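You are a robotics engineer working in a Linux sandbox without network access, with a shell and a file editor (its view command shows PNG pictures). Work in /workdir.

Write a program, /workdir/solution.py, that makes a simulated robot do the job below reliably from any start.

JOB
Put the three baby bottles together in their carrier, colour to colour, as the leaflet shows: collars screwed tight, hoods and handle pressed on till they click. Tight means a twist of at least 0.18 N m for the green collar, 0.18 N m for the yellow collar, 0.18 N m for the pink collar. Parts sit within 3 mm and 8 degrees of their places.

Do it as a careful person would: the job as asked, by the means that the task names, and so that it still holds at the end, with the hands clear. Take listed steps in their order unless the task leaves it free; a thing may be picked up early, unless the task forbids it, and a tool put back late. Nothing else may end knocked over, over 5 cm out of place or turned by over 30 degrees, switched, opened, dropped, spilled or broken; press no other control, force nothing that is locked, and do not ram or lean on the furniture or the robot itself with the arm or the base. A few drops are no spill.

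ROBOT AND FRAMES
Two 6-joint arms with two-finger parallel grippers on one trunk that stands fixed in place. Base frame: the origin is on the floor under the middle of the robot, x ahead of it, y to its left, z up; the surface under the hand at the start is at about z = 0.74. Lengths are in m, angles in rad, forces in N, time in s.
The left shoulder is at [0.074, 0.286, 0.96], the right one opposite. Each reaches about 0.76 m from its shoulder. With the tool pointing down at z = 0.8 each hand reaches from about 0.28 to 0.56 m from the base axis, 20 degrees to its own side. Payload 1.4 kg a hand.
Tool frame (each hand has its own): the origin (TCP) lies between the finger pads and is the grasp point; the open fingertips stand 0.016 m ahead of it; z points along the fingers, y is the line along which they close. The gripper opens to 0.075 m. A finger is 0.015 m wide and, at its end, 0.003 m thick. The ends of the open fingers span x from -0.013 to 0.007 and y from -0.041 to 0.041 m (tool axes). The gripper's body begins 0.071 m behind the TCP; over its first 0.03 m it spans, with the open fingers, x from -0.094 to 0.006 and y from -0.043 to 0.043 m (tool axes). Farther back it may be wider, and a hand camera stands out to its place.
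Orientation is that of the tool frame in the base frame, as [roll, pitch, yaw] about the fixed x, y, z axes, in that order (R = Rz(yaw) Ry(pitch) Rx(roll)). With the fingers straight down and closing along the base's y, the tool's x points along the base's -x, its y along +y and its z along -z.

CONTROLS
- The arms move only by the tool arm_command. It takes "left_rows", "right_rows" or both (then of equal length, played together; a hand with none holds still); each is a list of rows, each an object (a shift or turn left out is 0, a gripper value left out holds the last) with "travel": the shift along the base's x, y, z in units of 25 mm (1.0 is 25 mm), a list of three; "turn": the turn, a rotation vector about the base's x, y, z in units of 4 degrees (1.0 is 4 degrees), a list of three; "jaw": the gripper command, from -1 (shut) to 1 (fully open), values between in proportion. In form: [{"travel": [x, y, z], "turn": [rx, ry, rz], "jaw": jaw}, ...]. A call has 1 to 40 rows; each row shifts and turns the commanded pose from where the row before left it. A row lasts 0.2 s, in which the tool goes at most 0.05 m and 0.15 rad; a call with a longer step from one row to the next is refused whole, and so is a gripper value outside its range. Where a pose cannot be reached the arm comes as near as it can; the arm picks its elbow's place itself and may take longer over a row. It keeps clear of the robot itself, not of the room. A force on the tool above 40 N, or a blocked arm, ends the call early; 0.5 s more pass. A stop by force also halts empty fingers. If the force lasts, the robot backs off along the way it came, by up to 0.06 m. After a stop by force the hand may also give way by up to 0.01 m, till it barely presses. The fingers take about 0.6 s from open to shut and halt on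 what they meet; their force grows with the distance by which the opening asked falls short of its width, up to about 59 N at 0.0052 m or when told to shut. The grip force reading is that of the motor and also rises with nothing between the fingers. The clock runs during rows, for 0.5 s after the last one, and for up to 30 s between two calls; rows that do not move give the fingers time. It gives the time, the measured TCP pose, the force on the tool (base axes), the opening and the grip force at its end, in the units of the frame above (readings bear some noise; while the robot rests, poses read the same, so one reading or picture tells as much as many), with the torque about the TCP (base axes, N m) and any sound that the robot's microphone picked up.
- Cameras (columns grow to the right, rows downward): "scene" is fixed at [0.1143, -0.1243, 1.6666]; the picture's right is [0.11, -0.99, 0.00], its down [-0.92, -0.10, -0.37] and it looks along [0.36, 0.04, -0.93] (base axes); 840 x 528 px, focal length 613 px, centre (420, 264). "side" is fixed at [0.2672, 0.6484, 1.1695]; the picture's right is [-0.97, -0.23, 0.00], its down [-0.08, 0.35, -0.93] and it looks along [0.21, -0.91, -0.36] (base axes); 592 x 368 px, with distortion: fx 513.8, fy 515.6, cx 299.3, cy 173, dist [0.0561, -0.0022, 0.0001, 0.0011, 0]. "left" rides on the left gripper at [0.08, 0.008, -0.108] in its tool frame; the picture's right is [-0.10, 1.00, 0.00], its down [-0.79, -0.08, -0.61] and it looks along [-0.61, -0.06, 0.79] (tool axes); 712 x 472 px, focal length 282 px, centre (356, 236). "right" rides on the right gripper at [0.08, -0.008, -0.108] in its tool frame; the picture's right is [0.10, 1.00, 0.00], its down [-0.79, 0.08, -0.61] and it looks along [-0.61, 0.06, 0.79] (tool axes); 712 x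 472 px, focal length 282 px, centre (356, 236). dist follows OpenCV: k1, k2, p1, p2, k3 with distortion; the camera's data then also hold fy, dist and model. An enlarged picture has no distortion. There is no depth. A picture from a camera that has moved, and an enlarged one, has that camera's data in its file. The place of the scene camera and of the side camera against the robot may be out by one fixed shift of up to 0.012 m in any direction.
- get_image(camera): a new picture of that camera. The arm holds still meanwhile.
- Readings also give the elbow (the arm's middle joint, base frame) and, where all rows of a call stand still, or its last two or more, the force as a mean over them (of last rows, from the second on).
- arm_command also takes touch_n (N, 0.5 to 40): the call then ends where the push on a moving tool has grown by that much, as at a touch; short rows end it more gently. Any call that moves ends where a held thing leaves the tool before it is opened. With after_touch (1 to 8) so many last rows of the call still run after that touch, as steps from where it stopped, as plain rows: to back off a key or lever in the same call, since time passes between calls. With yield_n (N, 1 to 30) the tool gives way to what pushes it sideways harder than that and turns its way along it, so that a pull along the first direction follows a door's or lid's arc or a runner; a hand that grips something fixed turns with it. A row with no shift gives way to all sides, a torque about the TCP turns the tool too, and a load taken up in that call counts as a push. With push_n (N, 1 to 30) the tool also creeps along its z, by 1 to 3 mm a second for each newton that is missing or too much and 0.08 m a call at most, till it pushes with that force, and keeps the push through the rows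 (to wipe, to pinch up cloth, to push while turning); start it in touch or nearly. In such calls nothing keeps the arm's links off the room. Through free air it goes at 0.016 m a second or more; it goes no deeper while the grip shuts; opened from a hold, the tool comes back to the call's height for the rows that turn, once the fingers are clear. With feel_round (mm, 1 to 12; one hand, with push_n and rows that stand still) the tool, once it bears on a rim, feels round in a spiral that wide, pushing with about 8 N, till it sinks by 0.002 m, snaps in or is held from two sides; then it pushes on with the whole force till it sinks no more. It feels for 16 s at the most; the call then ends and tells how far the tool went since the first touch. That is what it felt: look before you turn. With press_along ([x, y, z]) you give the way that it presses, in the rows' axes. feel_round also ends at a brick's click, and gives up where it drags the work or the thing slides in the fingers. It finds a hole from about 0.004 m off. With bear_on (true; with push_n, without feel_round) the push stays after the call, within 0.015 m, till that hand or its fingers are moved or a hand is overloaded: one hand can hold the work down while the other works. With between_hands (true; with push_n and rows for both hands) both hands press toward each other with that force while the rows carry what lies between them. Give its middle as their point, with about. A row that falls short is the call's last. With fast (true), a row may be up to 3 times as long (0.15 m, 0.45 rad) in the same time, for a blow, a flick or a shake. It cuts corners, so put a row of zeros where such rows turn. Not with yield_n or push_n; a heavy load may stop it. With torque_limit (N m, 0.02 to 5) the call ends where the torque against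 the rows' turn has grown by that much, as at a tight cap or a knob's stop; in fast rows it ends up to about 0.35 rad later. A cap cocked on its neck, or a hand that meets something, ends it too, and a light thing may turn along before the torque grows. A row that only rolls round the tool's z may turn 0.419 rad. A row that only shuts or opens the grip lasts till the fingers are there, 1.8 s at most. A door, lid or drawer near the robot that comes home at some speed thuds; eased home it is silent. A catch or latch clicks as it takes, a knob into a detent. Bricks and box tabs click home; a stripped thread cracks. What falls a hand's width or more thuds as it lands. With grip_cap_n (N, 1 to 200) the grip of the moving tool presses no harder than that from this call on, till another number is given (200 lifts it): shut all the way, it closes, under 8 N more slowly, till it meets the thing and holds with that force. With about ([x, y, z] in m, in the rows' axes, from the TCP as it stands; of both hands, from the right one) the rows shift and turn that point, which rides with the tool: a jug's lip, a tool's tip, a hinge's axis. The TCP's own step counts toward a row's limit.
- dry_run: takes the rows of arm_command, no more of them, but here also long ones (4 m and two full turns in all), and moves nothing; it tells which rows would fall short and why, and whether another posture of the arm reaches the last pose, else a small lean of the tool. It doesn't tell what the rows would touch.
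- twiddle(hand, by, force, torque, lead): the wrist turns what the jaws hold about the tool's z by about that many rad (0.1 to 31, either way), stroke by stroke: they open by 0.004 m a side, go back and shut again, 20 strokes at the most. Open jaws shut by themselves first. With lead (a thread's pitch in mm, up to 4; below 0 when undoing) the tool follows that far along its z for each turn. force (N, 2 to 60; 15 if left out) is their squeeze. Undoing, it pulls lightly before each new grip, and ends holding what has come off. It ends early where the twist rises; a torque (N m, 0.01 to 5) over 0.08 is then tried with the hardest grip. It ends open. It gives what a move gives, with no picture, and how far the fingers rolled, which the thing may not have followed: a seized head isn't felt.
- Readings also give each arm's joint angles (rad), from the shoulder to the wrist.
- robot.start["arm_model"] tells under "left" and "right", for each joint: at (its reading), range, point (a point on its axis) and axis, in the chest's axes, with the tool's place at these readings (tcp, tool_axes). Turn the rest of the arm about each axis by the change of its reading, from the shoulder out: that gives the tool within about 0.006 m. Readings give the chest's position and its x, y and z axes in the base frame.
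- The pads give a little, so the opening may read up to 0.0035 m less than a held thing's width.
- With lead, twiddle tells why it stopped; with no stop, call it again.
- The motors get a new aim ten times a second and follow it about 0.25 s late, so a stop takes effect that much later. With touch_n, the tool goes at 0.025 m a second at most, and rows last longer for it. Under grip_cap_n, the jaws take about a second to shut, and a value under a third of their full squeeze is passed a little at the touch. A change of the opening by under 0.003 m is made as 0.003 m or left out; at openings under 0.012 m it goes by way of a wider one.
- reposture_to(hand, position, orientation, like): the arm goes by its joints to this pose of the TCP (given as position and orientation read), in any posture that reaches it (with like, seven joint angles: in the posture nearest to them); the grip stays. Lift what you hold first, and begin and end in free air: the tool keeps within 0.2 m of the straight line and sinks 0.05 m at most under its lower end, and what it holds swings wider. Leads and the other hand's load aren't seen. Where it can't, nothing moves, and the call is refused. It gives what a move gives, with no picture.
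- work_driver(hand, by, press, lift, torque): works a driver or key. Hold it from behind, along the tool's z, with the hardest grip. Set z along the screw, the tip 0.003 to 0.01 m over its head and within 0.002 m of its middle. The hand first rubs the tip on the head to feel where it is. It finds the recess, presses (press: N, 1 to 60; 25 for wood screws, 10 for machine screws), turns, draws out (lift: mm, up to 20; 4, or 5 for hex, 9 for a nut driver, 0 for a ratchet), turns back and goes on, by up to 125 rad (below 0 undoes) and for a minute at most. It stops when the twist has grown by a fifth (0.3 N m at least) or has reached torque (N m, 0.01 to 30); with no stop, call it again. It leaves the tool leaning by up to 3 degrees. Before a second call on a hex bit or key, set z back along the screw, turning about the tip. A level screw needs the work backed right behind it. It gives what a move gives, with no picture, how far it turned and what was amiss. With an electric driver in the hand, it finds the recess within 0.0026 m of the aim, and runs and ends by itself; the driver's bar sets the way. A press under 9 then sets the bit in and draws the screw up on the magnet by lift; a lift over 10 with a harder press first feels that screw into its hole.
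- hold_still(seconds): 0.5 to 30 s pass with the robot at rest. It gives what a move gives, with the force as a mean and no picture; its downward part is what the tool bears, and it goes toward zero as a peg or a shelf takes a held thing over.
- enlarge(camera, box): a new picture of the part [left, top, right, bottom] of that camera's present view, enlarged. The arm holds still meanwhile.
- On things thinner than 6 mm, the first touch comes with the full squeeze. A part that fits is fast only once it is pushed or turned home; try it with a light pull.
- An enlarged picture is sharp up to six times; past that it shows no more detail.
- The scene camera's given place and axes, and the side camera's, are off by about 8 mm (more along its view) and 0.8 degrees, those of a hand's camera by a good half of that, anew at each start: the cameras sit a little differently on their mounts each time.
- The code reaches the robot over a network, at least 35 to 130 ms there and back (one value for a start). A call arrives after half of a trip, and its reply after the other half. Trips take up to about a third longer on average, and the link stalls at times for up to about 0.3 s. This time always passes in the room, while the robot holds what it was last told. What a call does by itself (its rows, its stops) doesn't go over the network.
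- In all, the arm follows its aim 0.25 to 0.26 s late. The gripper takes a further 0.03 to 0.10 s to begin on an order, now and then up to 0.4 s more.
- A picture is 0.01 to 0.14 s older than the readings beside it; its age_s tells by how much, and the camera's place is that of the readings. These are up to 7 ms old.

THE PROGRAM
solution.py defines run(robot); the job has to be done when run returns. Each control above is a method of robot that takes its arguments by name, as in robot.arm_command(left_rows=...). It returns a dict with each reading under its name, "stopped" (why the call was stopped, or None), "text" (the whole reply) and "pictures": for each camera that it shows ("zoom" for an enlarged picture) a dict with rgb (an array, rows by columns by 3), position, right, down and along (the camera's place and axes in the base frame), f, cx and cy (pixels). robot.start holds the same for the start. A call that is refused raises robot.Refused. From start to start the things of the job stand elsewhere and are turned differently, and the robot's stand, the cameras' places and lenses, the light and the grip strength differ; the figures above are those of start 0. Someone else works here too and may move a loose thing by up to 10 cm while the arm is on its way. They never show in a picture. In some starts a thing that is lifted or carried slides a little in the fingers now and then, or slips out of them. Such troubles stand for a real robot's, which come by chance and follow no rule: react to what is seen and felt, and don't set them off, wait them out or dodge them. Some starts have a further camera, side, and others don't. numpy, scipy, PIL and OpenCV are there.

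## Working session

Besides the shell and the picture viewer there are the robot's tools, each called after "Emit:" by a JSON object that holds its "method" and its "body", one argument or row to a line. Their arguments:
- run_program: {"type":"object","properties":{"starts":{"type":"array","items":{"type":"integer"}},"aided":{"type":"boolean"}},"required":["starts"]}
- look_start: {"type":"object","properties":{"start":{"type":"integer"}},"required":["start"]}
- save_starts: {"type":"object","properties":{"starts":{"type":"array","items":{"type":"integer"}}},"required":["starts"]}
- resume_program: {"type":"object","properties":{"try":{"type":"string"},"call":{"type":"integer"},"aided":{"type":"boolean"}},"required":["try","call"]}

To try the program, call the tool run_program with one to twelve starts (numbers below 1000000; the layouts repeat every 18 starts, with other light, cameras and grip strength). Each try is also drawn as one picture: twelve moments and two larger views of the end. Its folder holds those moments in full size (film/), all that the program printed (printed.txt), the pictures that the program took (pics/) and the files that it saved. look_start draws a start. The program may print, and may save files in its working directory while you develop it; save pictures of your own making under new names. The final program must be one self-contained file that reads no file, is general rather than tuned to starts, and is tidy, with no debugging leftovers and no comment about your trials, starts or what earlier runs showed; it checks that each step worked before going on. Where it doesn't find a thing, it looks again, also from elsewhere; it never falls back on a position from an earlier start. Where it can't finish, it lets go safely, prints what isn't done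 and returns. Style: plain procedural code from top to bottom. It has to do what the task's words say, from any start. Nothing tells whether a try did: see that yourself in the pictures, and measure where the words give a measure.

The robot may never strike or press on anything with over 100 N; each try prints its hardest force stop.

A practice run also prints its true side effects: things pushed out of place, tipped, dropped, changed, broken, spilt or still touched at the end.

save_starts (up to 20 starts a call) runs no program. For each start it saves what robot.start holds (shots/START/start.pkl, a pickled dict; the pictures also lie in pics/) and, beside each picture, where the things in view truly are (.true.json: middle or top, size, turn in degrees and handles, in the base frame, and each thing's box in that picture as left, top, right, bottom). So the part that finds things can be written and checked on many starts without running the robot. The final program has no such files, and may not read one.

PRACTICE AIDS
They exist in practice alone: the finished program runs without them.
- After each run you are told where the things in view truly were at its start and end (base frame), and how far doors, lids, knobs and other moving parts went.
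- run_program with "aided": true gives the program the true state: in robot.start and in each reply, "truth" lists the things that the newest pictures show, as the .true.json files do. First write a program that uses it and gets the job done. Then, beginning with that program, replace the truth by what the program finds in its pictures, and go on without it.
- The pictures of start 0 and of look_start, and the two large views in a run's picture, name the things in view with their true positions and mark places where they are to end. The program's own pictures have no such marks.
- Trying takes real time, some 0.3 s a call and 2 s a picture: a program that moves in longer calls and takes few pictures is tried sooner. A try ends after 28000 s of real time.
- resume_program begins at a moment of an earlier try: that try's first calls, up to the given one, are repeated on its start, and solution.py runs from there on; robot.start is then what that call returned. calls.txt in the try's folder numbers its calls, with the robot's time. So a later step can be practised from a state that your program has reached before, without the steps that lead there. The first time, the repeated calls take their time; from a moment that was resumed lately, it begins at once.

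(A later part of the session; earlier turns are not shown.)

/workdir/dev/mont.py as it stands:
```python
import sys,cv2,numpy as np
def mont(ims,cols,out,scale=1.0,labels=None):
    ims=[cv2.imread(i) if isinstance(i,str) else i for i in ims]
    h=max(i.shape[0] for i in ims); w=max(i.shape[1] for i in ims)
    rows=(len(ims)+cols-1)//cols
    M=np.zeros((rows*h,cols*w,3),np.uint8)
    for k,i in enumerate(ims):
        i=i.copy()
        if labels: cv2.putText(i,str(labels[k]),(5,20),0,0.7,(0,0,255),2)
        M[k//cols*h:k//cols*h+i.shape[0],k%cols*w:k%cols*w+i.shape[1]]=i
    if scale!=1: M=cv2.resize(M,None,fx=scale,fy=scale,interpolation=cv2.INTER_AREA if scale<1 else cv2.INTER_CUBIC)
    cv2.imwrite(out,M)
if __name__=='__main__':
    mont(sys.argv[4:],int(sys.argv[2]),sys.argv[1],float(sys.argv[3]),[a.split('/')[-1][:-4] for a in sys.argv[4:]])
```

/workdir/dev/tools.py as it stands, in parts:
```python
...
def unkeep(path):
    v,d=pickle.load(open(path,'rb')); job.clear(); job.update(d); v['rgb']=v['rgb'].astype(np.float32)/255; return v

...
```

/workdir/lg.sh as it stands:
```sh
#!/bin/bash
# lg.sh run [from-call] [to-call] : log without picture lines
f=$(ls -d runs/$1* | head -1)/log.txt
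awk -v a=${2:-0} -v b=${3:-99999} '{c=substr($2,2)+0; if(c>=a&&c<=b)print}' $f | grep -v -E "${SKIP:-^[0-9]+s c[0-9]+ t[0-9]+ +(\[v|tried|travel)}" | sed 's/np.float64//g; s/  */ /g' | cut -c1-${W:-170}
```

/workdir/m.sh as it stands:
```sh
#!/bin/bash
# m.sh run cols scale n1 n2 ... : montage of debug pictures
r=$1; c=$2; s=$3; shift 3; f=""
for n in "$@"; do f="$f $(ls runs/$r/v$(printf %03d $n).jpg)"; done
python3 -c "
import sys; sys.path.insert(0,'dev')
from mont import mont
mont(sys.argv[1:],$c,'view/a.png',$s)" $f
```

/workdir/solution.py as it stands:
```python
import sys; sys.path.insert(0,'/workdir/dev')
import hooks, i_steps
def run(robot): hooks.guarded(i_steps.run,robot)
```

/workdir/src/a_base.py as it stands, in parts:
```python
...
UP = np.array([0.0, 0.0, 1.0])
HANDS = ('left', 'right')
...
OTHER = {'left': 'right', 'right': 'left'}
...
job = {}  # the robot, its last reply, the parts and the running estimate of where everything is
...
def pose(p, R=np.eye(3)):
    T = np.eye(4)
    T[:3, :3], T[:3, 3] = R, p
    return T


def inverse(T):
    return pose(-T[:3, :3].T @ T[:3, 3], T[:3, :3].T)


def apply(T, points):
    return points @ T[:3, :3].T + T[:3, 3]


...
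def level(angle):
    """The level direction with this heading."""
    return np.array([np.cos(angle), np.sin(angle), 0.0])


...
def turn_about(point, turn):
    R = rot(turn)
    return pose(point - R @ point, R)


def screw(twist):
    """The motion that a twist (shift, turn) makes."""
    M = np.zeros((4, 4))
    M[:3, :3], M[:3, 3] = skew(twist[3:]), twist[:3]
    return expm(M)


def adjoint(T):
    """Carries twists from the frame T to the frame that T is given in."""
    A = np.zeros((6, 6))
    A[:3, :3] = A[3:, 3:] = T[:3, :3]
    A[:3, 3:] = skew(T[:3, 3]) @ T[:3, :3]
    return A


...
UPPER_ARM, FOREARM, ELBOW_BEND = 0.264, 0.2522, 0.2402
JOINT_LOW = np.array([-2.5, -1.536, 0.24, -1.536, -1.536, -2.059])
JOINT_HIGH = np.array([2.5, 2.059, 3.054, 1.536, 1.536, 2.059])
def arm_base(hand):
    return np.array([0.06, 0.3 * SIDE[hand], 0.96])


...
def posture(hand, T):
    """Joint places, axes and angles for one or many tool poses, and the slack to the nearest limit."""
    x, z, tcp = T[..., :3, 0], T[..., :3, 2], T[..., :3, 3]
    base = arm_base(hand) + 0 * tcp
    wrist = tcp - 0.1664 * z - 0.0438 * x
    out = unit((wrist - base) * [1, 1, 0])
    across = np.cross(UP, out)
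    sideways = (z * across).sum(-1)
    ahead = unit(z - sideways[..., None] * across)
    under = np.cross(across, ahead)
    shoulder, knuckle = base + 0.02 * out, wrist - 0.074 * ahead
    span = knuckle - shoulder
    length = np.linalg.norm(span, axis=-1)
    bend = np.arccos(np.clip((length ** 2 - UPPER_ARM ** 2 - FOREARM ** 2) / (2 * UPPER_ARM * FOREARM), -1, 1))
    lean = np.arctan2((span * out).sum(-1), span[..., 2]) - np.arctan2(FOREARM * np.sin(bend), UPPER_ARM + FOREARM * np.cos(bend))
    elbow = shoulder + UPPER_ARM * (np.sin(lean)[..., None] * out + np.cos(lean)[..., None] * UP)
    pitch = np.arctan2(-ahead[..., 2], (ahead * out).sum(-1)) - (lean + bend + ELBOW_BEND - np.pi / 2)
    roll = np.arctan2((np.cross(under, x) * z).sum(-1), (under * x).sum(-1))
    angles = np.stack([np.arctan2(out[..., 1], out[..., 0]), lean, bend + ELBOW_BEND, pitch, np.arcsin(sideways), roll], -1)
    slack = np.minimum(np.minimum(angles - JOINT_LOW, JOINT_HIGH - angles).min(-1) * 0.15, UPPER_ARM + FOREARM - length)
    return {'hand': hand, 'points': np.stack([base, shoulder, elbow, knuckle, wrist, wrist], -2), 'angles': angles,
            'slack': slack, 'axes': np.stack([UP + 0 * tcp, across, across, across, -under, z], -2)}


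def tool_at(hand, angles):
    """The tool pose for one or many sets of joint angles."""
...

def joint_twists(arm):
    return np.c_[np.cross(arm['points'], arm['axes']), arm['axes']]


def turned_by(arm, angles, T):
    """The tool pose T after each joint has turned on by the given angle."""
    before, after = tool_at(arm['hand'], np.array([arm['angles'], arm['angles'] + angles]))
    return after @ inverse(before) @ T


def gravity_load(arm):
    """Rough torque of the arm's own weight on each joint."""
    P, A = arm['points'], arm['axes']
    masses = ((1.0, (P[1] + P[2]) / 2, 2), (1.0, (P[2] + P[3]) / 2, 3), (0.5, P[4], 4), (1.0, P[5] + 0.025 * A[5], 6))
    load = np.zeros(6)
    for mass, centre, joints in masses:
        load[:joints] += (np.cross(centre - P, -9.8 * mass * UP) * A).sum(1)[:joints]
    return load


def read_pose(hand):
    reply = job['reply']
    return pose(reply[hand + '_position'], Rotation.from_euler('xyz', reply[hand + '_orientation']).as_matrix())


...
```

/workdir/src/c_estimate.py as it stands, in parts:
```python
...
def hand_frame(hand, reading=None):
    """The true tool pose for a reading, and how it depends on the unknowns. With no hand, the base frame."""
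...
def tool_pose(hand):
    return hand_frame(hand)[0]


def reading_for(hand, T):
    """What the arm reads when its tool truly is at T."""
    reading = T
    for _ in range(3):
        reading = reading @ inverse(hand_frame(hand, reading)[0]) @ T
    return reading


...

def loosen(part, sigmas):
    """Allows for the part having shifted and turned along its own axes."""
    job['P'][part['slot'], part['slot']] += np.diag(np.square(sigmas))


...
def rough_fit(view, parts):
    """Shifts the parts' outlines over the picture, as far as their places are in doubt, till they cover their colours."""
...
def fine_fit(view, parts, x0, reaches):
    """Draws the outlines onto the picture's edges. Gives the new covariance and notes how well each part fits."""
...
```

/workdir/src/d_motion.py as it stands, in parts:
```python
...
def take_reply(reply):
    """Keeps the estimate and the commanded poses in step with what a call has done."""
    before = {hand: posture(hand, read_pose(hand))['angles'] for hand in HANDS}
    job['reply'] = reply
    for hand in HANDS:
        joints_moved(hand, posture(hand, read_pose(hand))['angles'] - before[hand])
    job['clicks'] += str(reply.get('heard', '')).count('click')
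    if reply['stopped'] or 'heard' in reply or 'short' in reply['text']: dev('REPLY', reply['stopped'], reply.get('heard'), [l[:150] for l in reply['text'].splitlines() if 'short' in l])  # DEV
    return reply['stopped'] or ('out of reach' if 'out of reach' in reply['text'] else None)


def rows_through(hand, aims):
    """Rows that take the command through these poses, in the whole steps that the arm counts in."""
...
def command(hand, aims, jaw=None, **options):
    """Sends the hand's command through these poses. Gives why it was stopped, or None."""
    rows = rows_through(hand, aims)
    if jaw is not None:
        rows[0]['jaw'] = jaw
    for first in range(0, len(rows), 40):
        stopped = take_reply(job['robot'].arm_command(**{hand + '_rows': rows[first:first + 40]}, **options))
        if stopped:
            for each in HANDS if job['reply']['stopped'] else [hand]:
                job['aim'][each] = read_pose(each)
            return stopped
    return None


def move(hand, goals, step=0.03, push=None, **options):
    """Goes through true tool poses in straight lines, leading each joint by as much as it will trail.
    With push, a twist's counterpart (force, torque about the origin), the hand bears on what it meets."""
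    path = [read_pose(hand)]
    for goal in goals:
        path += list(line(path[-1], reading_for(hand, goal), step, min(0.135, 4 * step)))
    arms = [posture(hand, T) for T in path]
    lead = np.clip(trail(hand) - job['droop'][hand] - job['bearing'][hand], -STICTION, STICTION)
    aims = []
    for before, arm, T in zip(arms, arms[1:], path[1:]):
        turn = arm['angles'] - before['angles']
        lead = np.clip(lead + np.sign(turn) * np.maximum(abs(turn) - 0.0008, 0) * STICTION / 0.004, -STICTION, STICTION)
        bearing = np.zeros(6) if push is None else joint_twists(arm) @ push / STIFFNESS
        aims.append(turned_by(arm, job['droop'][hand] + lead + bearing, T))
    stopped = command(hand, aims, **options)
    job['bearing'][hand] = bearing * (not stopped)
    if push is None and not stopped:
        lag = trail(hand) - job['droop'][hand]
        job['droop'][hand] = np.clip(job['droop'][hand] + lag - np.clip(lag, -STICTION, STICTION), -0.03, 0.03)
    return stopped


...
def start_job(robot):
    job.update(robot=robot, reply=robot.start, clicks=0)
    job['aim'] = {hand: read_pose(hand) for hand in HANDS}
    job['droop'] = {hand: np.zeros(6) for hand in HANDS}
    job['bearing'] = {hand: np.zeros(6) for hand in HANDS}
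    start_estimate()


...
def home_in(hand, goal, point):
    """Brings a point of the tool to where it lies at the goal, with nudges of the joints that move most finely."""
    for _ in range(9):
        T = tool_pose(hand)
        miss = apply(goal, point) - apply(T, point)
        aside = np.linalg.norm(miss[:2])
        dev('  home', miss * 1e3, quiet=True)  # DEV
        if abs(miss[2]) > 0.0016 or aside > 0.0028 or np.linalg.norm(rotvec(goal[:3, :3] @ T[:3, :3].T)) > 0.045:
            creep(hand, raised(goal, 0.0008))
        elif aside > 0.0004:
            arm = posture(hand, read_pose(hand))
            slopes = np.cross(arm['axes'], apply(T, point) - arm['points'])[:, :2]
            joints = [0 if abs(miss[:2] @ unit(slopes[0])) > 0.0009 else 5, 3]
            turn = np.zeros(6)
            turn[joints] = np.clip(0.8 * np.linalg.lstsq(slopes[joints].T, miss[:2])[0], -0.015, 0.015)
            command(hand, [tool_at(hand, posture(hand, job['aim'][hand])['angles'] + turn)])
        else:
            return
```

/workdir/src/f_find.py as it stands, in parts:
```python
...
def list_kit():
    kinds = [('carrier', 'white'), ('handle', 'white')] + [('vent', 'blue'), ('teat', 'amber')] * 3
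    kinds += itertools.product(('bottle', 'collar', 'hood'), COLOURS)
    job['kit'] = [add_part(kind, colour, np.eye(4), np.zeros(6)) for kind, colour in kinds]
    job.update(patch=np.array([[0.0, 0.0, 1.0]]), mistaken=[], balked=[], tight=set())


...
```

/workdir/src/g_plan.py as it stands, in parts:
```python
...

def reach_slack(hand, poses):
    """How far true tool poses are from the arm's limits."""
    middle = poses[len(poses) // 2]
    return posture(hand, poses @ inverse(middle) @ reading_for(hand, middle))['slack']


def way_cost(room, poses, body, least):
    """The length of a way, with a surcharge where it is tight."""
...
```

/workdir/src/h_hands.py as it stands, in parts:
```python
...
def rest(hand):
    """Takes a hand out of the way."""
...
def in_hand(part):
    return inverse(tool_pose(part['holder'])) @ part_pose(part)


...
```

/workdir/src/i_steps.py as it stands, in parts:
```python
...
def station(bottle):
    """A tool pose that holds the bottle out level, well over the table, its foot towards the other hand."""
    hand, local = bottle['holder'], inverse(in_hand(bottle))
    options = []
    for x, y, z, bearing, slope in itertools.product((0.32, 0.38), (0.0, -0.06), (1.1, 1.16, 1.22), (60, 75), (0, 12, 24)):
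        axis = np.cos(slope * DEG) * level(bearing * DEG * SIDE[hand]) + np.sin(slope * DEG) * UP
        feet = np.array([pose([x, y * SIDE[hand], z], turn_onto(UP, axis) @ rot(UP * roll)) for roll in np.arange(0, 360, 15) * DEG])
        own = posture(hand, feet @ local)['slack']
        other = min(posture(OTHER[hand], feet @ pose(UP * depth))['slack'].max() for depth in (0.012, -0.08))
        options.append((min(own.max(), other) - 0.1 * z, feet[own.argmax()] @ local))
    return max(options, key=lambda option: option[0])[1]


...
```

```bash
cd /workdir; SKIP='tried|home|creep|pre ' W=200 ./lg.sh 040_start39 750 840 | head -90
```

```text
1496s c750 t1243 travel right [0.36 0.213 0.8 ] (21, (0.5452669351292141)) 15
1499s c752 t1247 [v222 right ]
1501s c754 t1249 [v223 right co0.94/324]
1502s c756 t1251 at yellow collar right tilt 42 turn 50 miss [ 0.652 -0.992 0.745] 0.94
1506s c759 t1254 [v224 right co0.36/276]
1506s c759 t1254 refit yellow collar 0.37
1507s c760 t1254 [v225 right co0.45/277]
1507s c760 t1254 refit yellow collar 0.44
1508s c761 t1254 [v226 right co0.41/294]
1508s c761 t1254 refit yellow collar 0.41
1508s c761 t1254 NOT HELD yellow collar 0.0437 20.20 0.41
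1511s c764 t1258 FORGET yellow collar [0.358 0.224 0.755]
1511s c764 t1258 travel right [ 0.246 -0.467 1.02 ] (15, (0.9910528697270587)) 24
1518s c769 t1264 searched scene [] [v227 scene ]
1519s c769 t1264 travel left [0.247 0.36 0.954] (17, (0.44458782508722927)) 18
1523s c771 t1269 [v228 left ]
1524s c772 t1269 closely yellow collar True [0.363 0.228 0.741] [-0.007 0.005 1. ] [v229 left co0.99/309] TRUE [0.355, 0.241] z0.74 y96.0 t0
1524s c772 t1269 == next yellow collar [0.363 0.228] right 2.8 <collar c772>
1524s c772 t1269 travel left [0.246 0.467 1.02 ] (18, (0.4688423727880299)) 18
1527s c773 t1274 travel right [0.366 0.22 0.801] (8, (0.9994613232533628)) 24
1531s c775 t1280 [v230 right ]
1533s c777 t1282 [v231 right co0.92/326]
1533s c778 t1283 at yellow collar right tilt 42 turn 50 miss [-0.509 0.458 1.12 ] 0.92
1537s c781 t1286 [v232 right co0.98/273]
1537s c781 t1286 held [ 5.2 -0. 18.7] [0.9 1.4] 0.0437 0.98
1537s c781 t1286 travel right [0.604 0.031 0.932] (12, (0.5655786034672412)) 18
1540s c782 t1291 REPLY None None ['right hand out of reach, approached as far as the arm can: row 18 (row 18: the arm is stretched; short by 0.008 m and 0.0 rad)']
1540s c782 t1291 NOT OVER False 0.98 0.0000
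1541s c783 t1291 [v233 right bo0.78/40 co1.00/273]
1542s c784 t1291 [v234 left ]
1543s c785 t1291 [v235 right ]
1543s c785 t1291 travel right [0.604 0.031 0.932] (3, (0.20660938052188638)) 3
1545s c786 t1293 travel left [0.563 0.207 0.927] (1, (0.49201220598454487)) 16
1549s c788 t1298 [v236 left ho0.92/63 ho0.95/61 ha0.89/85 bo0.93/168 bo0.93/207 bo0.85/167 co0.98/143]
1550s c789 t1298 [v237 right ]
1550s c789 t1298 <over c789>
1552s c790 t1298 [v238 left ho0.86/66 ha0.94/127 bo0.86/304 bo0.85/101 bo0.86/139 co0.94/107 te0.96/205]
1553s c791 t1298 [v239 right bo0.91/44 bo0.85/130 bo0.84/330 co1.00/84 te0.93/213]
1553s c791 t1298 teat off [-0.235 -0.135 0. ] True
1584s c801 t1314 [v240 left ho0.82/91 ha0.96/57 bo0.95/148 bo0.84/180 bo0.89/228 co0.92/171]
1585s c802 t1314 [v241 right bo0.78/122 bo0.83/267 bo0.82/365 co0.79/243]
1585s c802 t1314 off [0.7 1. 2.3] 0.8 True 0.79 0.83
1595s c812 t1324 [v242 left ho0.83/89 ha0.97/58 bo0.92/145 bo0.84/153 bo0.91/233 co0.89/169]
1597s c813 t1324 [v243 right bo0.75/132 bo0.83/257 bo0.84/354 co0.98/241]
1597s c813 t1324 off [ 0.357 0.137 -0.028] 0.6 True 0.98 0.83
1601s c815 t1326 [v244 left ho0.93/116 ha0.94/49 bo0.94/135 bo0.89/106 bo0.91/256 ca1.00/46 co0.56/150]
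1601s c815 t1326 refit yellow collar 0.56
1602s c816 t1326 [v245 right bo0.76/137 bo0.72/208 bo0.82/356 ca0.90/10 co0.43/272]
1602s c816 t1326 refit yellow collar 0.44
1602s c816 t1326 ASKEW yellow collar 1.0 3.2 1.4 0.44 TRUE [0.6, 0.046] z0.855 y7.0 t11
1603s c817 t1329 REPLY None None ['right hand out of reach, approached as far as the arm can: row 5 (row 5: the arm is stretched; short by 0.009 m and 0.0 rad)']
1603s c817 t1329 == next yellow collar [0.612 0.034] left 2.9 <collar c817>
1603s c817 t1329 travel right [ 0.246 -0.467 1.02 ] (8, (0.8770163926534986)) 19
1606s c818 t1334 travel left [0.604 0.038 0.918] (10, (0.35236900744757504)) 9
1608s c820 t1337 [v246 left ]
1610s c822 t1339 [v247 left ho0.96/68 ho0.93/40 ha0.79/121 bo0.86/355 bo0.82/217 bo0.75/197 ca0.98/43 co0.45/269]
1610s c822 t1339 refit yellow collar 0.48
1610s c822 t1339 NOT ROUND yellow collar None 0.48
1611s c823 t1341 == next yellow collar [0.613 0.033] right 3.2 <collar c823>
1611s c823 t1341 travel left [0.246 0.467 1.02 ] (14, (0.9350703303258032)) 19
1614s c824 t1346 travel right [0.604 0.03 0.918] (5, (0.8548898903298114)) 20
1617s c826 t1350 [v248 right ]
1619s c828 t1353 [v249 right bo0.88/199 bo0.81/224 bo0.81/389 ca0.90/30 co0.54/268]
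1619s c828 t1353 refit yellow collar 0.57
1620s c831 t1356 at yellow collar right tilt 45 turn -10 miss [ 0.4 -0.6 2.3] 0.57
1626s c834 t1359 [v250 right bo0.77/62 bo0.97/69 co0.59/276]
1626s c834 t1359 refit yellow collar 0.55
1626s c834 t1359 held [ 5.2 -0. 18.4] [-0.727 -0.284] 0.0437 0.55
1626s c834 t1359 travel right [0.603 0.029 0.932] (5, (0.17362094722844842)) 6
1628s c835 t1362 travel left [0.483 0.159 0.927] (1, (0.457453958624119)) 12
1631s c837 t1365 [v251 left ho1.00/51 ha0.92/167 bo0.91/287 bo0.86/258 bo0.86/174 co0.30/116]
1631s c837 t1365 refit yellow collar 0.27
1633s c838 t1365 [v252 right ]
1633s c838 t1365 refit yellow collar 0.60
1633s c838 t1365 <over c838>
1634s c839 t1365 [v253 left ha0.97/65 bo0.77/454 bo0.77/139 bo0.84/126 co0.30/157 te0.96/205]
1636s c840 t1365 [v254 right bo0.85/46 bo0.86/131 bo0.81/426 co0.54/216 te0.95/209]
1636s c840 t1365 teat off [ 0.106 -0.653 0. ] True
```

```bash
cd /workdir; ./m.sh 040_start39 3 0.6 223 224 226 244 245 247 250 251 252
```

```text
(no output)
```

View /workdir/view/a.png

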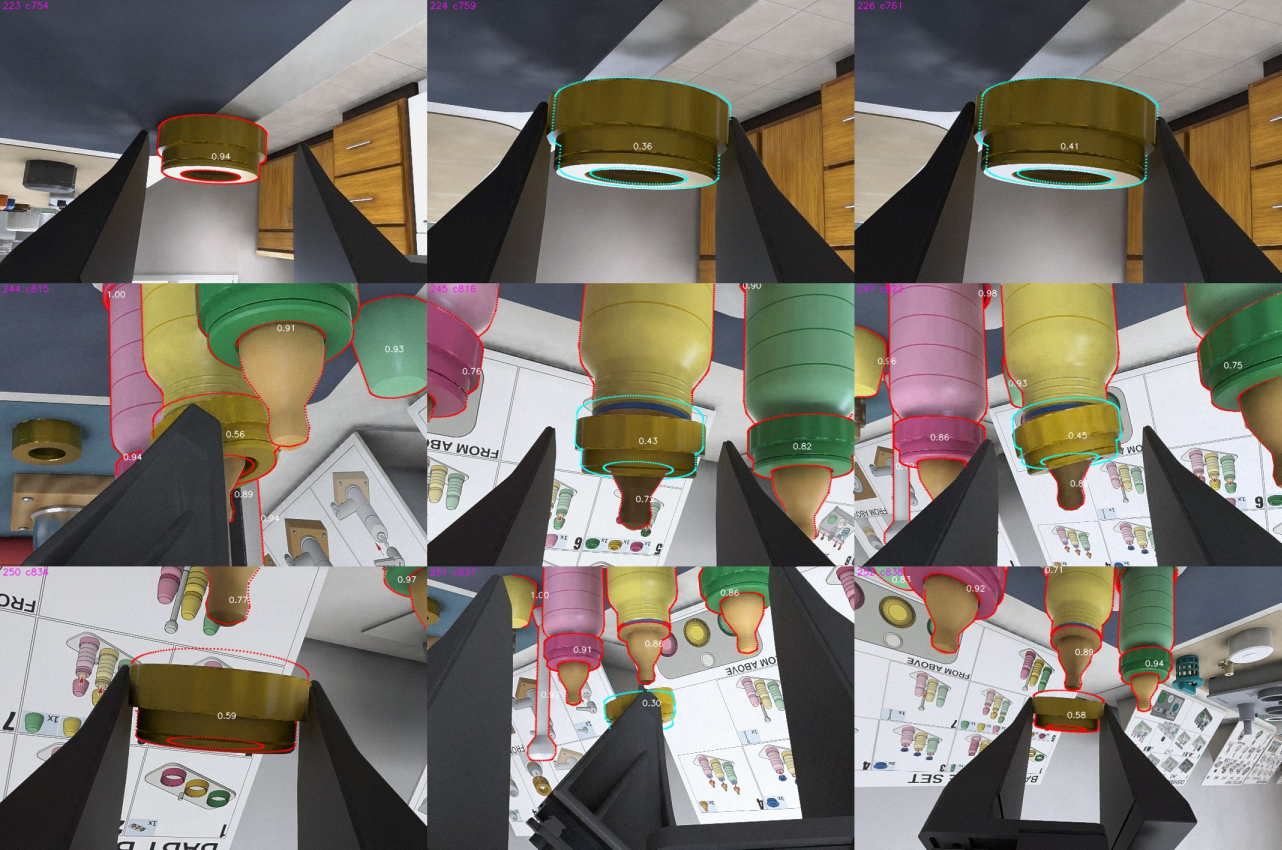

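```bash
cd /workdir; cat dev/t_fit.py | head -30; ./m.sh 040_start39 2 1.0 224 232
```

```text
from tools import *
import glob,collections
files=sorted(glob.glob('/workdir/runs/037*/k_*.pkl'))[::5]
print(len(files))
for cfg in eval(sys.argv[1]):
    FADE[:]=cfg; R=collections.defaultdict(list); W=[]; shift=[]
    rng=np.random.default_rng(0)
    for f in files:
        v=unkeep(f); ps=job['parts']
        for p in ps:
            if p['holder']: loosen(p,[.001]*3+[.02,.02,0])
            else: loosen(p,[.0005]*2+[0]*4)
        x0=job['x'].copy(); P0=job['P'].copy()
        fr=all_frames(); v['T']=camera_frame(v['camera'],fr)[0]; pcs=solids(fr)
        vis=[p for p in ps if sum(len(e['points']) for _,e in visible_edges(v,p,fr,pcs))>=60]
        if not vis: continue
        fine_fit(v,vis,x0,(12,8,5,3))
        for p in vis: R[p['kind']+('*' if p['holder'] else '')].append(p['fit'])
        job['x']=x0
        p=vis[rng.integers(len(vis))]; p['local']=p['local']@pose(rng.choice([.012,.03])*level(rng.uniform(0,7))); job['P']=P0*.01
        fine_fit(v,[p],x0,(12,8,5,3))
        if p['seen']>=30: W.append(p['fit'])
    print(cfg,'wrong 50/90/max',np.percentile(W,[50,90,100]).round(2))
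    print('   ',' '.join(f"{k}({len(a)}) {np.percentile(a,5):.2f}/{np.median(a):.2f}" for k,a in sorted(R.items())))
```

View /workdir/view/a.png

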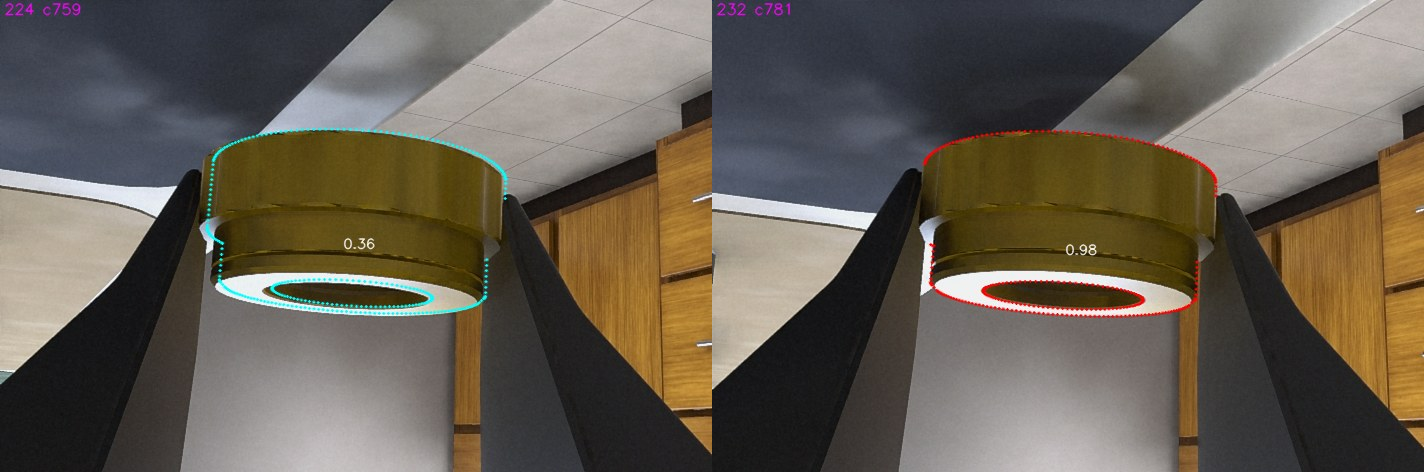

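```bash
cd /workdir; cat > dev/x_reach.py <<'E'
from tools import *
def run(robot):
    start_job(robot); list_kit()
    h='right'
    rest('left'); rest(h)
    a=np.array([0.1,1.0,0.8,-0.3,0,0])
    def go(a,show=False):
        cur=posture(h,job['aim'][h])['angles']
        n=int(abs(a-cur).max()/0.06)+1
        rows=rows_through(h,tool_at(h,np.linspace(cur,a,n+1)[1:]))
        for i in range(0,len(rows),40):
            r=robot.arm_command(right_rows=rows[i:i+40]); job['reply']=r
        print(np.round(a,2),'read',np.round(r[h+'_joint angles'],3),'mine',np.round(posture(h,read_pose(h))['angles'],3),[l[:200] for l in r['text'].splitlines() if 'short' in l])
        return r
    go(a)
    for bend in (.3,.2,.15,.1,.05,0.0):
        a[2]=0.2402+bend; a[1]=1.3-bend/2; go(a)
    a[2]=0.2402+.4; a[1]=1.1; go(a); p0=read_pose(h)[:3,3]
    d=level(0.1)
    r=robot.arm_command(right_rows=[{'travel':(d*.4).tolist()}]*4); job['reply']=r; print(r['text'][:700]); print(read_pose(h)[:3,3]-p0)
    r=robot.arm_command(right_rows=[{'travel':[0,0,0]}]*2); job['reply']=r; print([l[:200] for l in r['text'].splitlines() if 'short' in l],(read_pose(h)[:3,3]-p0)*1e3)
    r=robot.arm_command(right_rows=[{'travel':(-d*.4).tolist()}]*4); job['reply']=r; print([l[:200] for l in r['text'].splitlines() if 'short' in l],(read_pose(h)[:3,3]-p0)*1e3)
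    print([ (j['range']) for j in robot.start['arm_model']['right']['joints']] if 'joints' in robot.start['arm_model']['right'] else robot.start['arm_model']['right'])
E
sed -i 's/i_steps/x_reach/g' solution.py; cat solution.py
```

```text
import sys; sys.path.insert(0,'/workdir/dev')
import hooks, x_reach
def run(robot): hooks.guarded(x_reach.run,robot)
```

Emit:
{"method": "run_program", "body": {
  "starts": [36],
  "aided": true
}}

```text
start 36: the program ran to its end; ended at 22 s after 16 calls; force stops 0; side effects: none; picture: runs/041_start36/film.png
truly, at the start (base frame, m): bottle carrier middle [0.541, -0.102, 0.753], turned -91.0 degrees; green baby bottle middle [0.564, 0.07, 0.796], turned 32.0 degrees; vent insert middle [0.27, -0.057, 0.749], turned 95.0 degrees; bottle teat middle [0.403, 0.004, 0.758], turned 17.0 degrees; yellow baby bottle middle [0.419, 0.123, 0.796], turned 146.0 degrees; vent insert middle [0.299, -0.263, 0.749], turned 97.0 degrees; bottle teat middle [0.339, 0.101, 0.758], turned -174.0 degrees; pink baby bottle middle [0.655, 0.108, 0.796], turned -172.0 degrees; vent insert middle [0.641, -0.209, 0.749], turned 138.0 degrees; bottle teat middle [0.636, -0.132, 0.758], turned -140.0 degrees; green collar middle [0.323, 0.011, 0.749], turned -106.0 degrees; green hood middle [0.628, -0.334, 0.763], turned -98.0 degrees; yellow collar middle [0.379, -0.071, 0.749], turned 63.0 degrees; yellow hood middle [0.482, -0.278, 0.763], turned 141.0 degrees; pink collar middle [0.397, -0.252, 0.749], turned -83.0 degrees; pink hood middle [0.302, -0.17, 0.763], turned -168.0 degrees
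truly, at the end (base frame, m): bottle carrier middle [0.541, -0.102, 0.753], turned -91.0 degrees; green baby bottle middle [0.564, 0.07, 0.796], turned 32.0 degrees; vent insert middle [0.27, -0.057, 0.749], turned 95.0 degrees; bottle teat middle [0.403, 0.004, 0.758], turned 17.0 degrees; yellow baby bottle middle [0.419, 0.123, 0.796], turned 146.0 degrees; vent insert middle [0.299, -0.263, 0.749], turned 97.0 degrees; bottle teat middle [0.339, 0.101, 0.758], turned -174.0 degrees; pink baby bottle middle [0.655, 0.108, 0.796], turned -172.0 degrees; vent insert middle [0.641, -0.209, 0.749], turned 138.0 degrees; bottle teat middle [0.636, -0.132, 0.758], turned -140.0 degrees; green collar middle [0.323, 0.011, 0.749], turned -106.0 degrees; green hood middle [0.628, -0.334, 0.763], turned -98.0 degrees; yellow collar middle [0.379, -0.071, 0.749], turned 63.0 degrees; yellow hood middle [0.482, -0.278, 0.763], turned 141.0 degrees; pink collar middle [0.397, -0.252, 0.749], turned -83.0 degrees; pink hood middle [0.302, -0.17, 0.763], turned -168.0 degrees
.    0.  ] read [ 0.09  1.13  0.    0.56 -0.28  1.56  0.  ] mine [ 0.1   1.13  0.56 -0.29  0.01 -0.  ] []
[ 0.1   1.2   0.44 -0.3   0.    0.  ] read [ 0.09  1.17  0.    0.47 -0.3   1.56  0.  ] mine [ 0.1   1.17  0.47 -0.3   0.01  0.  ] []
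[ 0.1   1.23  0.39 -0.3   0.    0.  ] read [ 0.09  1.2   0.    0.43 -0.31  1.56  0.  ] mine [ 0.1   1.21  0.43 -0.31  0.01  0.  ] []
[ 0.1   1.25  0.34 -0.3   0.    0.  ] read [ 0.09  1.23  0.    0.36 -0.3   1.56  0.  ] mine [ 0.1   1.24  0.35 -0.29  0.01  0.  ] []
[ 0.1   1.28  0.29 -0.3   0.    0.  ] read [ 0.1   1.24  0.    0.36 -0.32  1.56  0.  ] mine [ 0.1   1.23  0.37 -0.33  0.01 -0.  ] []
[ 0.1   1.3   0.24 -0.3   0.    0.  ] read [ 0.09  1.25  0.    0.33 -0.34  1.56  0.  ] mine [ 0.1   1.24  0.34 -0.34  0.01 -0.  ] []
[ 0.1   1.1   0.64 -0.3   0.    0.  ] read [ 0.09  1.13  0.    0.67 -0.33  1.56  0.  ] mine [ 0.1   1.13  0.66 -0.33  0.01  0.  ] []
t: 20.1
left_position: [0.244, 0.4701, 1.0184]
left_orientation: [3.135, 0.178, -2.407]
left_ft_force: [1.1, 0.7, 1.5]
left_moment: [0.08, 0.02, 0.04]
left_width: 0.0749
left_gripper_force: 0.0
left_joint angles: [-0.74, -0.068, 0.0, 1.721, 1.309, 1.578, -0.005]
left_elbow: [0.0621, 0.3012, 1.2229]
right_position: [0.8159, -0.2264, 1.0984]
right_orientation: [-0.002, 1.415, 0.101]
right_ft_force: [-0.9, 0.4, 2.1]
right_moment: [-0.01, 0.07, 0.02]
right_width: 0.0749
right_gripper_force: 0.0
right_joint angles: [0.096, 1.26, 0.0, 0.293, -0.136, 1.562, 0.002]
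right_elbow: [0.33, -0.2742, 1.0412]
right hand out of reach, approached as far as the arm can: row 2 (row 2: the arm is stretched; shor
[0.01 0.   0.04]
[] [ 7.3  0.5 17.9]
[] [-33.2  -3.2  22.2]
{'at': [0.33074, 0.30404, 0.0, 1.56783, 1.26065, 1.57917, 0.33039], 'range': [[-2.58309, 3.01942], [-1.53589, 2.05949], [0.0, 0.0], [0.03491, 3.05433], [-1.53589, 1.53589], [0.03491, 3.10669], [-2.05949, 2.05949]], 'point': [[0.06, -0.3, -0.0409], [0.0789, -0.2935, 0.0], [0.0789, -0.2935, 0.0], [0.1537, -0.2678, 0.2519], [0.3918, -0.186, 0.2365], [0.4298, -0.173, 0.1629], [0.3928, -0.186, 0.1272]], 'axis': [[0.0, 0.0, 1.0], [-0.3248, 0.9458, 0.0], [0.0, 0.0, 0.0], [-0.3248, 0.9458, 0.0], [-0.3248, 0.9458, 0.0], [-0.9458, -0.3248, -0.0089], [0.0111, -0.005, -0.9999]], 'slides': [False, False, False, False, False, False, False], 'tcp': [0.3503, -0.1867, -0.0043], 'tool_axes': [[-0.9999, -0.0004, -0.0111], [-0.0003, 1.0, -0.005], [0.0111, -0.005, -0.9999]]}
real 11s calls 16 {'get_image': (3, 2), 'arm_command': (13, 9)} cpu 1
```

```bash
cd /workdir; cp -r src src_040; python3 - <<'E'
import re
def sub(path, a, b, n=1):
    s=open(path).read(); assert s.count(a)>=1,(path,a); open(path,'w').write(s.replace(a,b) if n==0 else s.replace(a,b,n))
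A='src/a_base.py'
sub(A,'''    """Joint places, axes and angles for one or many tool poses, and the slack to the nearest limit."""''',
'''    """Joint places, axes and angles for one or many tool poses, and the slack to the nearest limit."""''')
sub(A,'''    slack = np.minimum(np.minimum(angles - JOINT_LOW, JOINT_HIGH - angles).min(-1) * 0.15, UPPER_ARM + FOREARM - length)
    return {'hand': hand, 'points': np.stack([base, shoulder, elbow, knuckle, wrist, wrist], -2), 'angles': angles,
            'slack': slack, 'axes': np.stack([UP + 0 * tcp, across, across, across, -under, z], -2)}
''','''    return {'hand': hand, 'points': np.stack([base, shoulder, elbow, knuckle, wrist, wrist], -2), 'angles': angles,
            'stretch': UPPER_ARM + FOREARM - length, 'axes': np.stack([UP + 0 * tcp, across, across, across, -under, z], -2)}
''')
sub(A,'''and the slack to the nearest limit."""''','''and how much farther the arm could stretch."""''')
sub(A,'''    P, A = arm['points'], arm['axes']
    masses = ((1.0, (P[1] + P[2]) / 2, 2), (1.0, (P[2] + P[3]) / 2, 3), (0.5, P[4], 4), (1.0, P[5] + 0.025 * A[5], 6))
    load = np.zeros(6)
    for mass, centre, joints in masses:
        load[:joints] += (np.cross(centre - P, -9.8 * mass * UP) * A).sum(1)[:joints]
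    return load
''','''    P, A = np.moveaxis(arm['points'], -2, 0), np.moveaxis(arm['axes'], -2, 0)
    masses = ((1.0, (P[1] + P[2]) / 2, 2), (1.0, (P[2] + P[3]) / 2, 3), (0.5, P[4], 4), (1.0, P[5] + 0.025 * A[5], 6))
    return sum((np.cross(centre - P, -9.8 * mass * UP) * A).sum(-1).T * (np.arange(6) < joints) for mass, centre, joints in masses)
''')
sub(A,'''def joint_twists(arm):''','''def within_limits(hand, angles):
    return tool_at(hand, np.clip(angles, JOINT_LOW + 0.01, JOINT_HIGH - 0.01))


def joint_twists(arm):''')
C='src/c_estimate.py'
sub(C,'''def reading_for(hand, T):
    """What the arm reads when its tool truly is at T."""
    reading = T
    for _ in range(3):
        reading = reading @ inverse(hand_frame(hand, reading)[0]) @ T
    return reading
''','''def joints_for(hand, poses):
    """What the joints read when the tool truly has one or many poses, and how far that is from the arm's limits."""
    errors = job['x'][job['arm slot'][hand]]
    arm = true = posture(hand, inverse(screw(adjoint(pose(arm_base(hand))) @ errors[18:])) @ poses)
    for _ in range(2):
        angles = true['angles'] - errors[:6] - errors[6:12] * gravity_load(arm) - errors[12:18]
        arm = posture(hand, tool_at(hand, angles))
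    return angles, np.minimum(0.15 * np.minimum(angles - JOINT_LOW - 0.03, JOINT_HIGH - angles - 0.03).min(-1), true['stretch'])


def reading_for(hand, T):
    return within_limits(hand, joints_for(hand, T)[0])


def reach_slack(hand, poses):
    return joints_for(hand, poses)[1]
''')
sub(C,'''def loosen(part, sigmas):
    """Allows for the part having shifted and turned along its own axes."""
    job['P'][part['slot'], part['slot']] += np.diag(np.square(sigmas))
''','''def loosen(part, sigmas, pivot=np.zeros(3)):
    """Allows for the part having shifted along its own axes, and turned about them round a pivot."""
    change = adjoint(pose(pivot)) * sigmas
    job['P'][part['slot'], part['slot']] += change @ change.T
''')
D='src/d_motion.py'
sub(D,'''    job['clicks'] += str(reply.get('heard', '')).count('click')''','''    job['clicks'] += any(sound in str(reply.get('heard')) for sound in ('click', 'snap'))''')
sub(D,'''            for each in HANDS if job['reply']['stopped'] else [hand]:
                job['aim'][each] = read_pose(each)
            return stopped''','''            if job['reply']['stopped']:
                job['aim'] = {each: read_pose(each) for each in HANDS}
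            else:
                job['aim'][hand] = turned_by(posture(hand, read_pose(hand)), job['droop'][hand], read_pose(hand))
            return stopped''')
sub(D,'''    for before, arm, T in zip(arms, arms[1:], path[1:]):''','''    for before, arm in zip(arms, arms[1:]):''')
sub(D,'''        aims.append(turned_by(arm, job['droop'][hand] + lead + bearing, T))''','''        aims.append(within_limits(hand, arm['angles'] + job['droop'][hand] + lead + bearing))''')
sub(D,'''[tool_at(hand, posture(hand, job['aim'][hand])['angles'] + turn)]''','''[within_limits(hand, posture(hand, job['aim'][hand])['angles'] + turn)]''')
G='src/g_plan.py'
sub(G,'''def reach_slack(hand, poses):
    """How far true tool poses are from the arm's limits."""
    middle = poses[len(poses) // 2]
    return posture(hand, poses @ inverse(middle) @ reading_for(hand, middle))['slack']


''','')
I='src/i_steps.py'
sub(I,'''posture(hand, feet @ local)['slack']''','''reach_slack(hand, feet @ local)''')
sub(I,'''posture(OTHER[hand], feet @ pose(UP * depth))['slack'].max()''','''reach_slack(OTHER[hand], feet @ pose(UP * depth)).max()''')
E
grep -n "'slack'" src/*.py dev/sim.py
cat > /tmp/t.py <<'E'
import sys; sys.path.insert(0,'/workdir/dev')
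from tools import *
import glob
v=unkeep('/workdir/runs/040_start39/k_224.pkl')
for h in HANDS:
    T=tool_pose(h); print((reading_for(h,T)-read_pose(h))[:3,3]*1e3, job['x'][job['arm slot'][h]].round(3), reach_slack(h,np.array([T,T])))
t=time.time()
for _ in range(100): reading_for(h,T)
print(time.time()-t)
E
python3 /tmp/t.py; cat dev/sim.py
```

```text
[-0. -0. -0.] [ 0.01  0.01  0.    0.03 -0.02  0.02  0.    0.   -0.    0.01  0.01  0.    0.    0.   -0.   -0.   -0.    0.    0.02 -0.01 -0.   -0.   -0.01  0.  ] [0.03 0.03]
[-0. -0. -0.] [ 0.01 -0.01 -0.    0.03  0.02  0.04  0.    0.    0.    0.    0.02  0.    0.    0.   -0.   -0.   -0.   -0.    0.02 -0.02  0.   -0.   -0.    0.  ] [0.02 0.02]
0.0730741024017334
from lay import *
HANDLES={0:(.58,-.24),1:(.67,-.37),2:(.59,-.15),3:(.68,-.18),4:(.37,-.17),5:(.47,-.08),6:(.37,-.35),7:(.36,-.2),9:(.52,-.31),10:(.41,-.22),12:(.28,-.16),13:(.62,-.27),14:(.527,-.202),15:(.32,-.36),16:(.43,-.31)}
class Fake:
    Refused=KeyError
    def __init__(s,n): s.start=pickle.load(open(f'/workdir/shots/{n}/start.pkl','rb'))
    def get_image(s,camera): return s.start
def setpose(h,T,w=None):
    job['reply']=dict(job['reply']); job['reply'][h+'_position']=T[:3,3]; job['reply'][h+'_orientation']=Rotation.from_matrix(T[:3,:3]).as_euler('xyz')
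    if w is not None: job['reply'][h+'_width']=w
def all_truth(n):
    import glob
    L=layout(n)
    for m in range(500,520):
        if m%18==n: L+=layout(m)
    for f in glob.glob('/workdir/runs/03[34]_start*/survey.pkl'):
        if int(f.split('start')[1].split('/')[0])%18==n: L+=pickle.load(open(f,'rb'))[1]
    out=[]
    for t in L:
        if not any(t['name']==u['name'] and np.hypot(*np.subtract(t['centre'],u['centre'])[:2])<.01 for u in out): out.append(t)
    return out
def setup(n):
    job.clear(); start_job(Fake(n)); list_kit(); from_truth([t for t in all_truth(n) if 'handle' not in t['name']])
    job['parts'].append(add_part('handle','white',pose([*HANDLES.get(n,(.45,-.42)),TABLE]),np.zeros(6)))
    job['kit']=list(job['parts']); mark_patch()
    for h in HANDS: setpose(h,rest_pose(h))
import i_steps as S
def fake():
    def take(p,g,c): p['c']=c; p['g']=g; return True
    def deliver(p,g,seat,turn):
        c=p['c']; out.append(f"{p['kind'][:2]}:{c['hand'][0]}{c['tilt']/DEG:.0f}/{c['cost']:.1f}")
        if p['kind'] in('bottle','handle'): put_at(p,pose(seat_point(seat)),np.zeros(6)); p['loose']=False
        else: join(p,seat['base'],seat['at'])
    def set_down(p,g,spots):
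        c=p['c']; h=c['hand']; pt=grip_point(p,g); local=inverse(grasp_pose(pt,g,heading(h,pt)+c['turn'],c['tilt']))@part_pose(p)
        cost,T,spot=best_set_down(h,p,local,spots)
        out.append(f"SHIFT({p['name']} {pt[:2].round(2)} {h[0]}{c['tilt']/DEG:.0f} tip{g['tip']*1e3:.0f} c{c['cost']:.1f} ->{spot[:2].round(2)} lean{np.degrees(np.arccos(min(1,(T@local)[2,2]))):.0f})"); put_at(p,pose(spot),np.zeros(6))
    def tighten(b):
        c=split(b); s=longest_stroke(c,b); join(c,b,UP*.1015); job['tight'].add(b['colour']); out.append(f"tw{s['span']/DEG:.0f}" if np.isfinite(s['cost']) else 'NOSTROKE')
    S.take,S.deliver,S.set_down,S.tighten=take,deliver,set_down,tighten
out=[]
if __name__=='__main__':
  fake()
  for n in (map(int,sys.argv[1:]) if sys.argv[1:] else range(18)):
    setup(n); out.clear(); t0=time.time()
    try:
        for _ in range(30):
            if not S.advance(): break
    except Exception as e: out.append(repr(e))
    print(f"L{n}",' '.join(o for o in out if not(o[2]==':' and float(o.split('/')[1])<4) and o!='tw90'),'%.0fs'%(time.time()-t0),flush=True)
```

```bash
cd /workdir; cat > dev/t_refit.py <<'E'
from tools import *
import glob,collections,copy
def refit(view, part, shift, lean, pivot, reaches, starts, enough=.85):
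    loosen(part, [shift] * 3 + [lean, lean, 0], pivot)
    x0, P0, best = job['x'], job['P'], (-1,)
    n=0
    for size, angle in starts:
        n+=1
        job['x'] = x0.copy()
        job['x'][part['slot']] += adjoint(pose(pivot))[:, 3:] @ (size * lean * level(angle * DEG))
        rough_fit(view, [part])
        job['P'] = P0
        P = fine_fit(view, [part], x0, reaches)
        if part['fit'] * (part['seen'] >= 20) > best[0]:
            best = (part['fit'], part['seen'], job['x'], P)
        if best[0] > enough:
            break
    part['fit'], part['seen'], job['x'], job['P'] = best
    return n
files=sorted(glob.glob('/workdir/runs/040*/k_*.pkl'))
rng=np.random.default_rng(0)
cases=[]
for f in files[::3]:
    v=unkeep(f); p=[p for p in job['parts'] if p['holder']==v['camera']]
    if p and p[0]['fit']>.75 and p[0]['seen']>80 and v['f']>450 and not any(q['seen']>50 for q in job['parts'] if q is not p[0]): cases.append(f)
print(len(cases))
S1=[(0,0)]; S7=S1+[(1.3,a) for a in range(0,360,60)]; S13=S1+[(1,a) for a in (90,270,0,180)]+[(2,a) for a in range(0,360,45)]
for name,reaches,starts in eval(sys.argv[1]):
    R=collections.defaultdict(list); t=time.time(); N=0; rng=np.random.default_rng(1)
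    for f in cases*2:
        v=unkeep(f); p=[p for p in job['parts'] if p['holder']==v['camera']][0]; h=p['holder']
        T0=in_hand(p); pivot=inverse(T0)[:3,3]*[0,0,1]
        d=rng.normal(size=3)*[.004,.0005,.004]; r=rng.normal(size=3)*[.05,.25,.03]
        p['local']=pose(d)@turn_about(apply(T0,pivot),r)@p['local']
        N+=refit(v,p,.004,.18,pivot,reaches,starts)
        T=in_hand(p); e=np.linalg.norm(apply(T,pivot)-apply(T0,pivot)); a=np.arccos(min(1,T[:3,2]@T0[:3,2]))
        R[p['kind']+str(len(p['pieces']))].append((e<.002 and a<.05,p['fit']))
    print(name,reaches,'%.2fs/case %.1f starts'%((time.time()-t)/len(cases)/2,N/len(cases)/2))
    for k,a in sorted(R.items()):
        a=np.array(a); print('   ',k,len(a),'ok %.2f'%a[:,0].mean(),'fit ok min %.2f'%a[a[:,0]>0,1].min(),'bad',np.sort(a[a[:,0]==0,1]).round(2)[::-1][:8])
E
python3 dev/t_refit.py "[('1',(12,8,5,3),S1),('1',(24,16,10,6,4,3),S1),('13',(24,16,10,6,4,3),S13)]"
```

```text
4
1 (12, 8, 5, 3) 0.09s/case 1.0 starts
    collar1 4 ok 0.50 fit ok min 0.72 bad [0.42 0.4 ]
    teat1 4 ok 0.75 fit ok min 0.95 bad [0.69]
1 (24, 16, 10, 6, 4, 3) 0.13s/case 1.0 starts
    collar1 4 ok 0.50 fit ok min 0.68 bad [0.43 0.42]
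    teat1 4 ok 1.00 fit ok min 0.95 bad []
13 (24, 16, 10, 6, 4, 3) 0.45s/case 4.1 starts
    collar1 4 ok 0.75 fit ok min 0.70 bad [0.46]
    teat1 4 ok 1.00 fit ok min 0.95 bad []
```

```bash
cd /workdir; sed -i "s/for f in files\[::3\]:/cases=pickle.load(open('\/tmp\/cases.pkl','rb')) if os.path.exists('\/tmp\/cases.pkl') else []\nfor f in files if not cases else []:/; s/^cases=\[\]$/import os/; s/ and v\['f'\]>450 and not any(q\['seen'\]>50 for q in job\['parts'\] if q is not p\[0\])/ and v['f']>300/; s/^print(len(cases))/print(len(cases)); pickle.dump(cases,open('\/tmp\/cases.pkl','wb')); cases=cases[::max(1,len(cases)\/\/90)]/; s/cases\*2/cases/; s/len(cases)\/2/len(cases)/g" dev/t_refit.py; python3 dev/t_refit.py "[('1',(12,8,5,3),S1),('1',(24,16,10,6,4,3),S1),('13',(24,16,10,6,4,3),S13)]"
```

```text
374
1 (12, 8, 5, 3) 0.09s/case 1.0 starts
    bottle1 26 ok 0.50 fit ok min 0.83 bad [0.84 0.83 0.8  0.79 0.66 0.58 0.55 0.51]
    bottle4 22 ok 0.36 fit ok min 0.65 bad [0.87 0.68 0.65 0.64 0.64 0.56 0.5  0.44]
    collar1 10 ok 0.20 fit ok min 0.99 bad [1.   0.74 0.73 0.48 0.43 0.4  0.36 0.3 ]
    hood1 2 ok 1.00 fit ok min 0.81 bad []
    teat1 14 ok 0.57 fit ok min 0.87 bad [0.95 0.93 0.88 0.84 0.56 0.43]
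    vent1 20 ok 0.55 fit ok min 0.84 bad [0.64 0.58 0.53 0.5  0.46 0.43 0.4  0.35]
1 (24, 16, 10, 6, 4, 3) 0.11s/case 1.0 starts
    bottle1 26 ok 0.81 fit ok min 0.82 bad [0.84 0.78 0.66 0.52 0.48]
    bottle4 22 ok 0.59 fit ok min 0.78 bad [0.93 0.74 0.7  0.51 0.48 0.48 0.45 0.34]
    collar1 10 ok 0.30 fit ok min 0.93 bad [1.   0.9  0.72 0.65 0.47 0.4  0.28]
    hood1 2 ok 1.00 fit ok min 0.80 bad []
    teat1 14 ok 0.57 fit ok min 0.87 bad [0.93 0.93 0.89 0.88 0.57 0.39]
    vent1 20 ok 0.75 fit ok min 0.86 bad [0.62 0.62 0.58 0.49 0.38]
13 (24, 16, 10, 6, 4, 3) 0.37s/case 3.3 starts
    bottle1 26 ok 0.92 fit ok min 0.81 bad [0.99 0.84]
    bottle4 22 ok 0.91 fit ok min 0.79 bad [0.99 0.93]
    collar1 10 ok 0.70 fit ok min 0.89 bad [1.   0.9  0.65]
    hood1 2 ok 1.00 fit ok min 0.80 bad []
    teat1 14 ok 0.64 fit ok min 0.87 bad [0.93 0.93 0.89 0.88 0.6 ]
    vent1 20 ok 0.90 fit ok min 0.84 bad [0.76 0.69]
```

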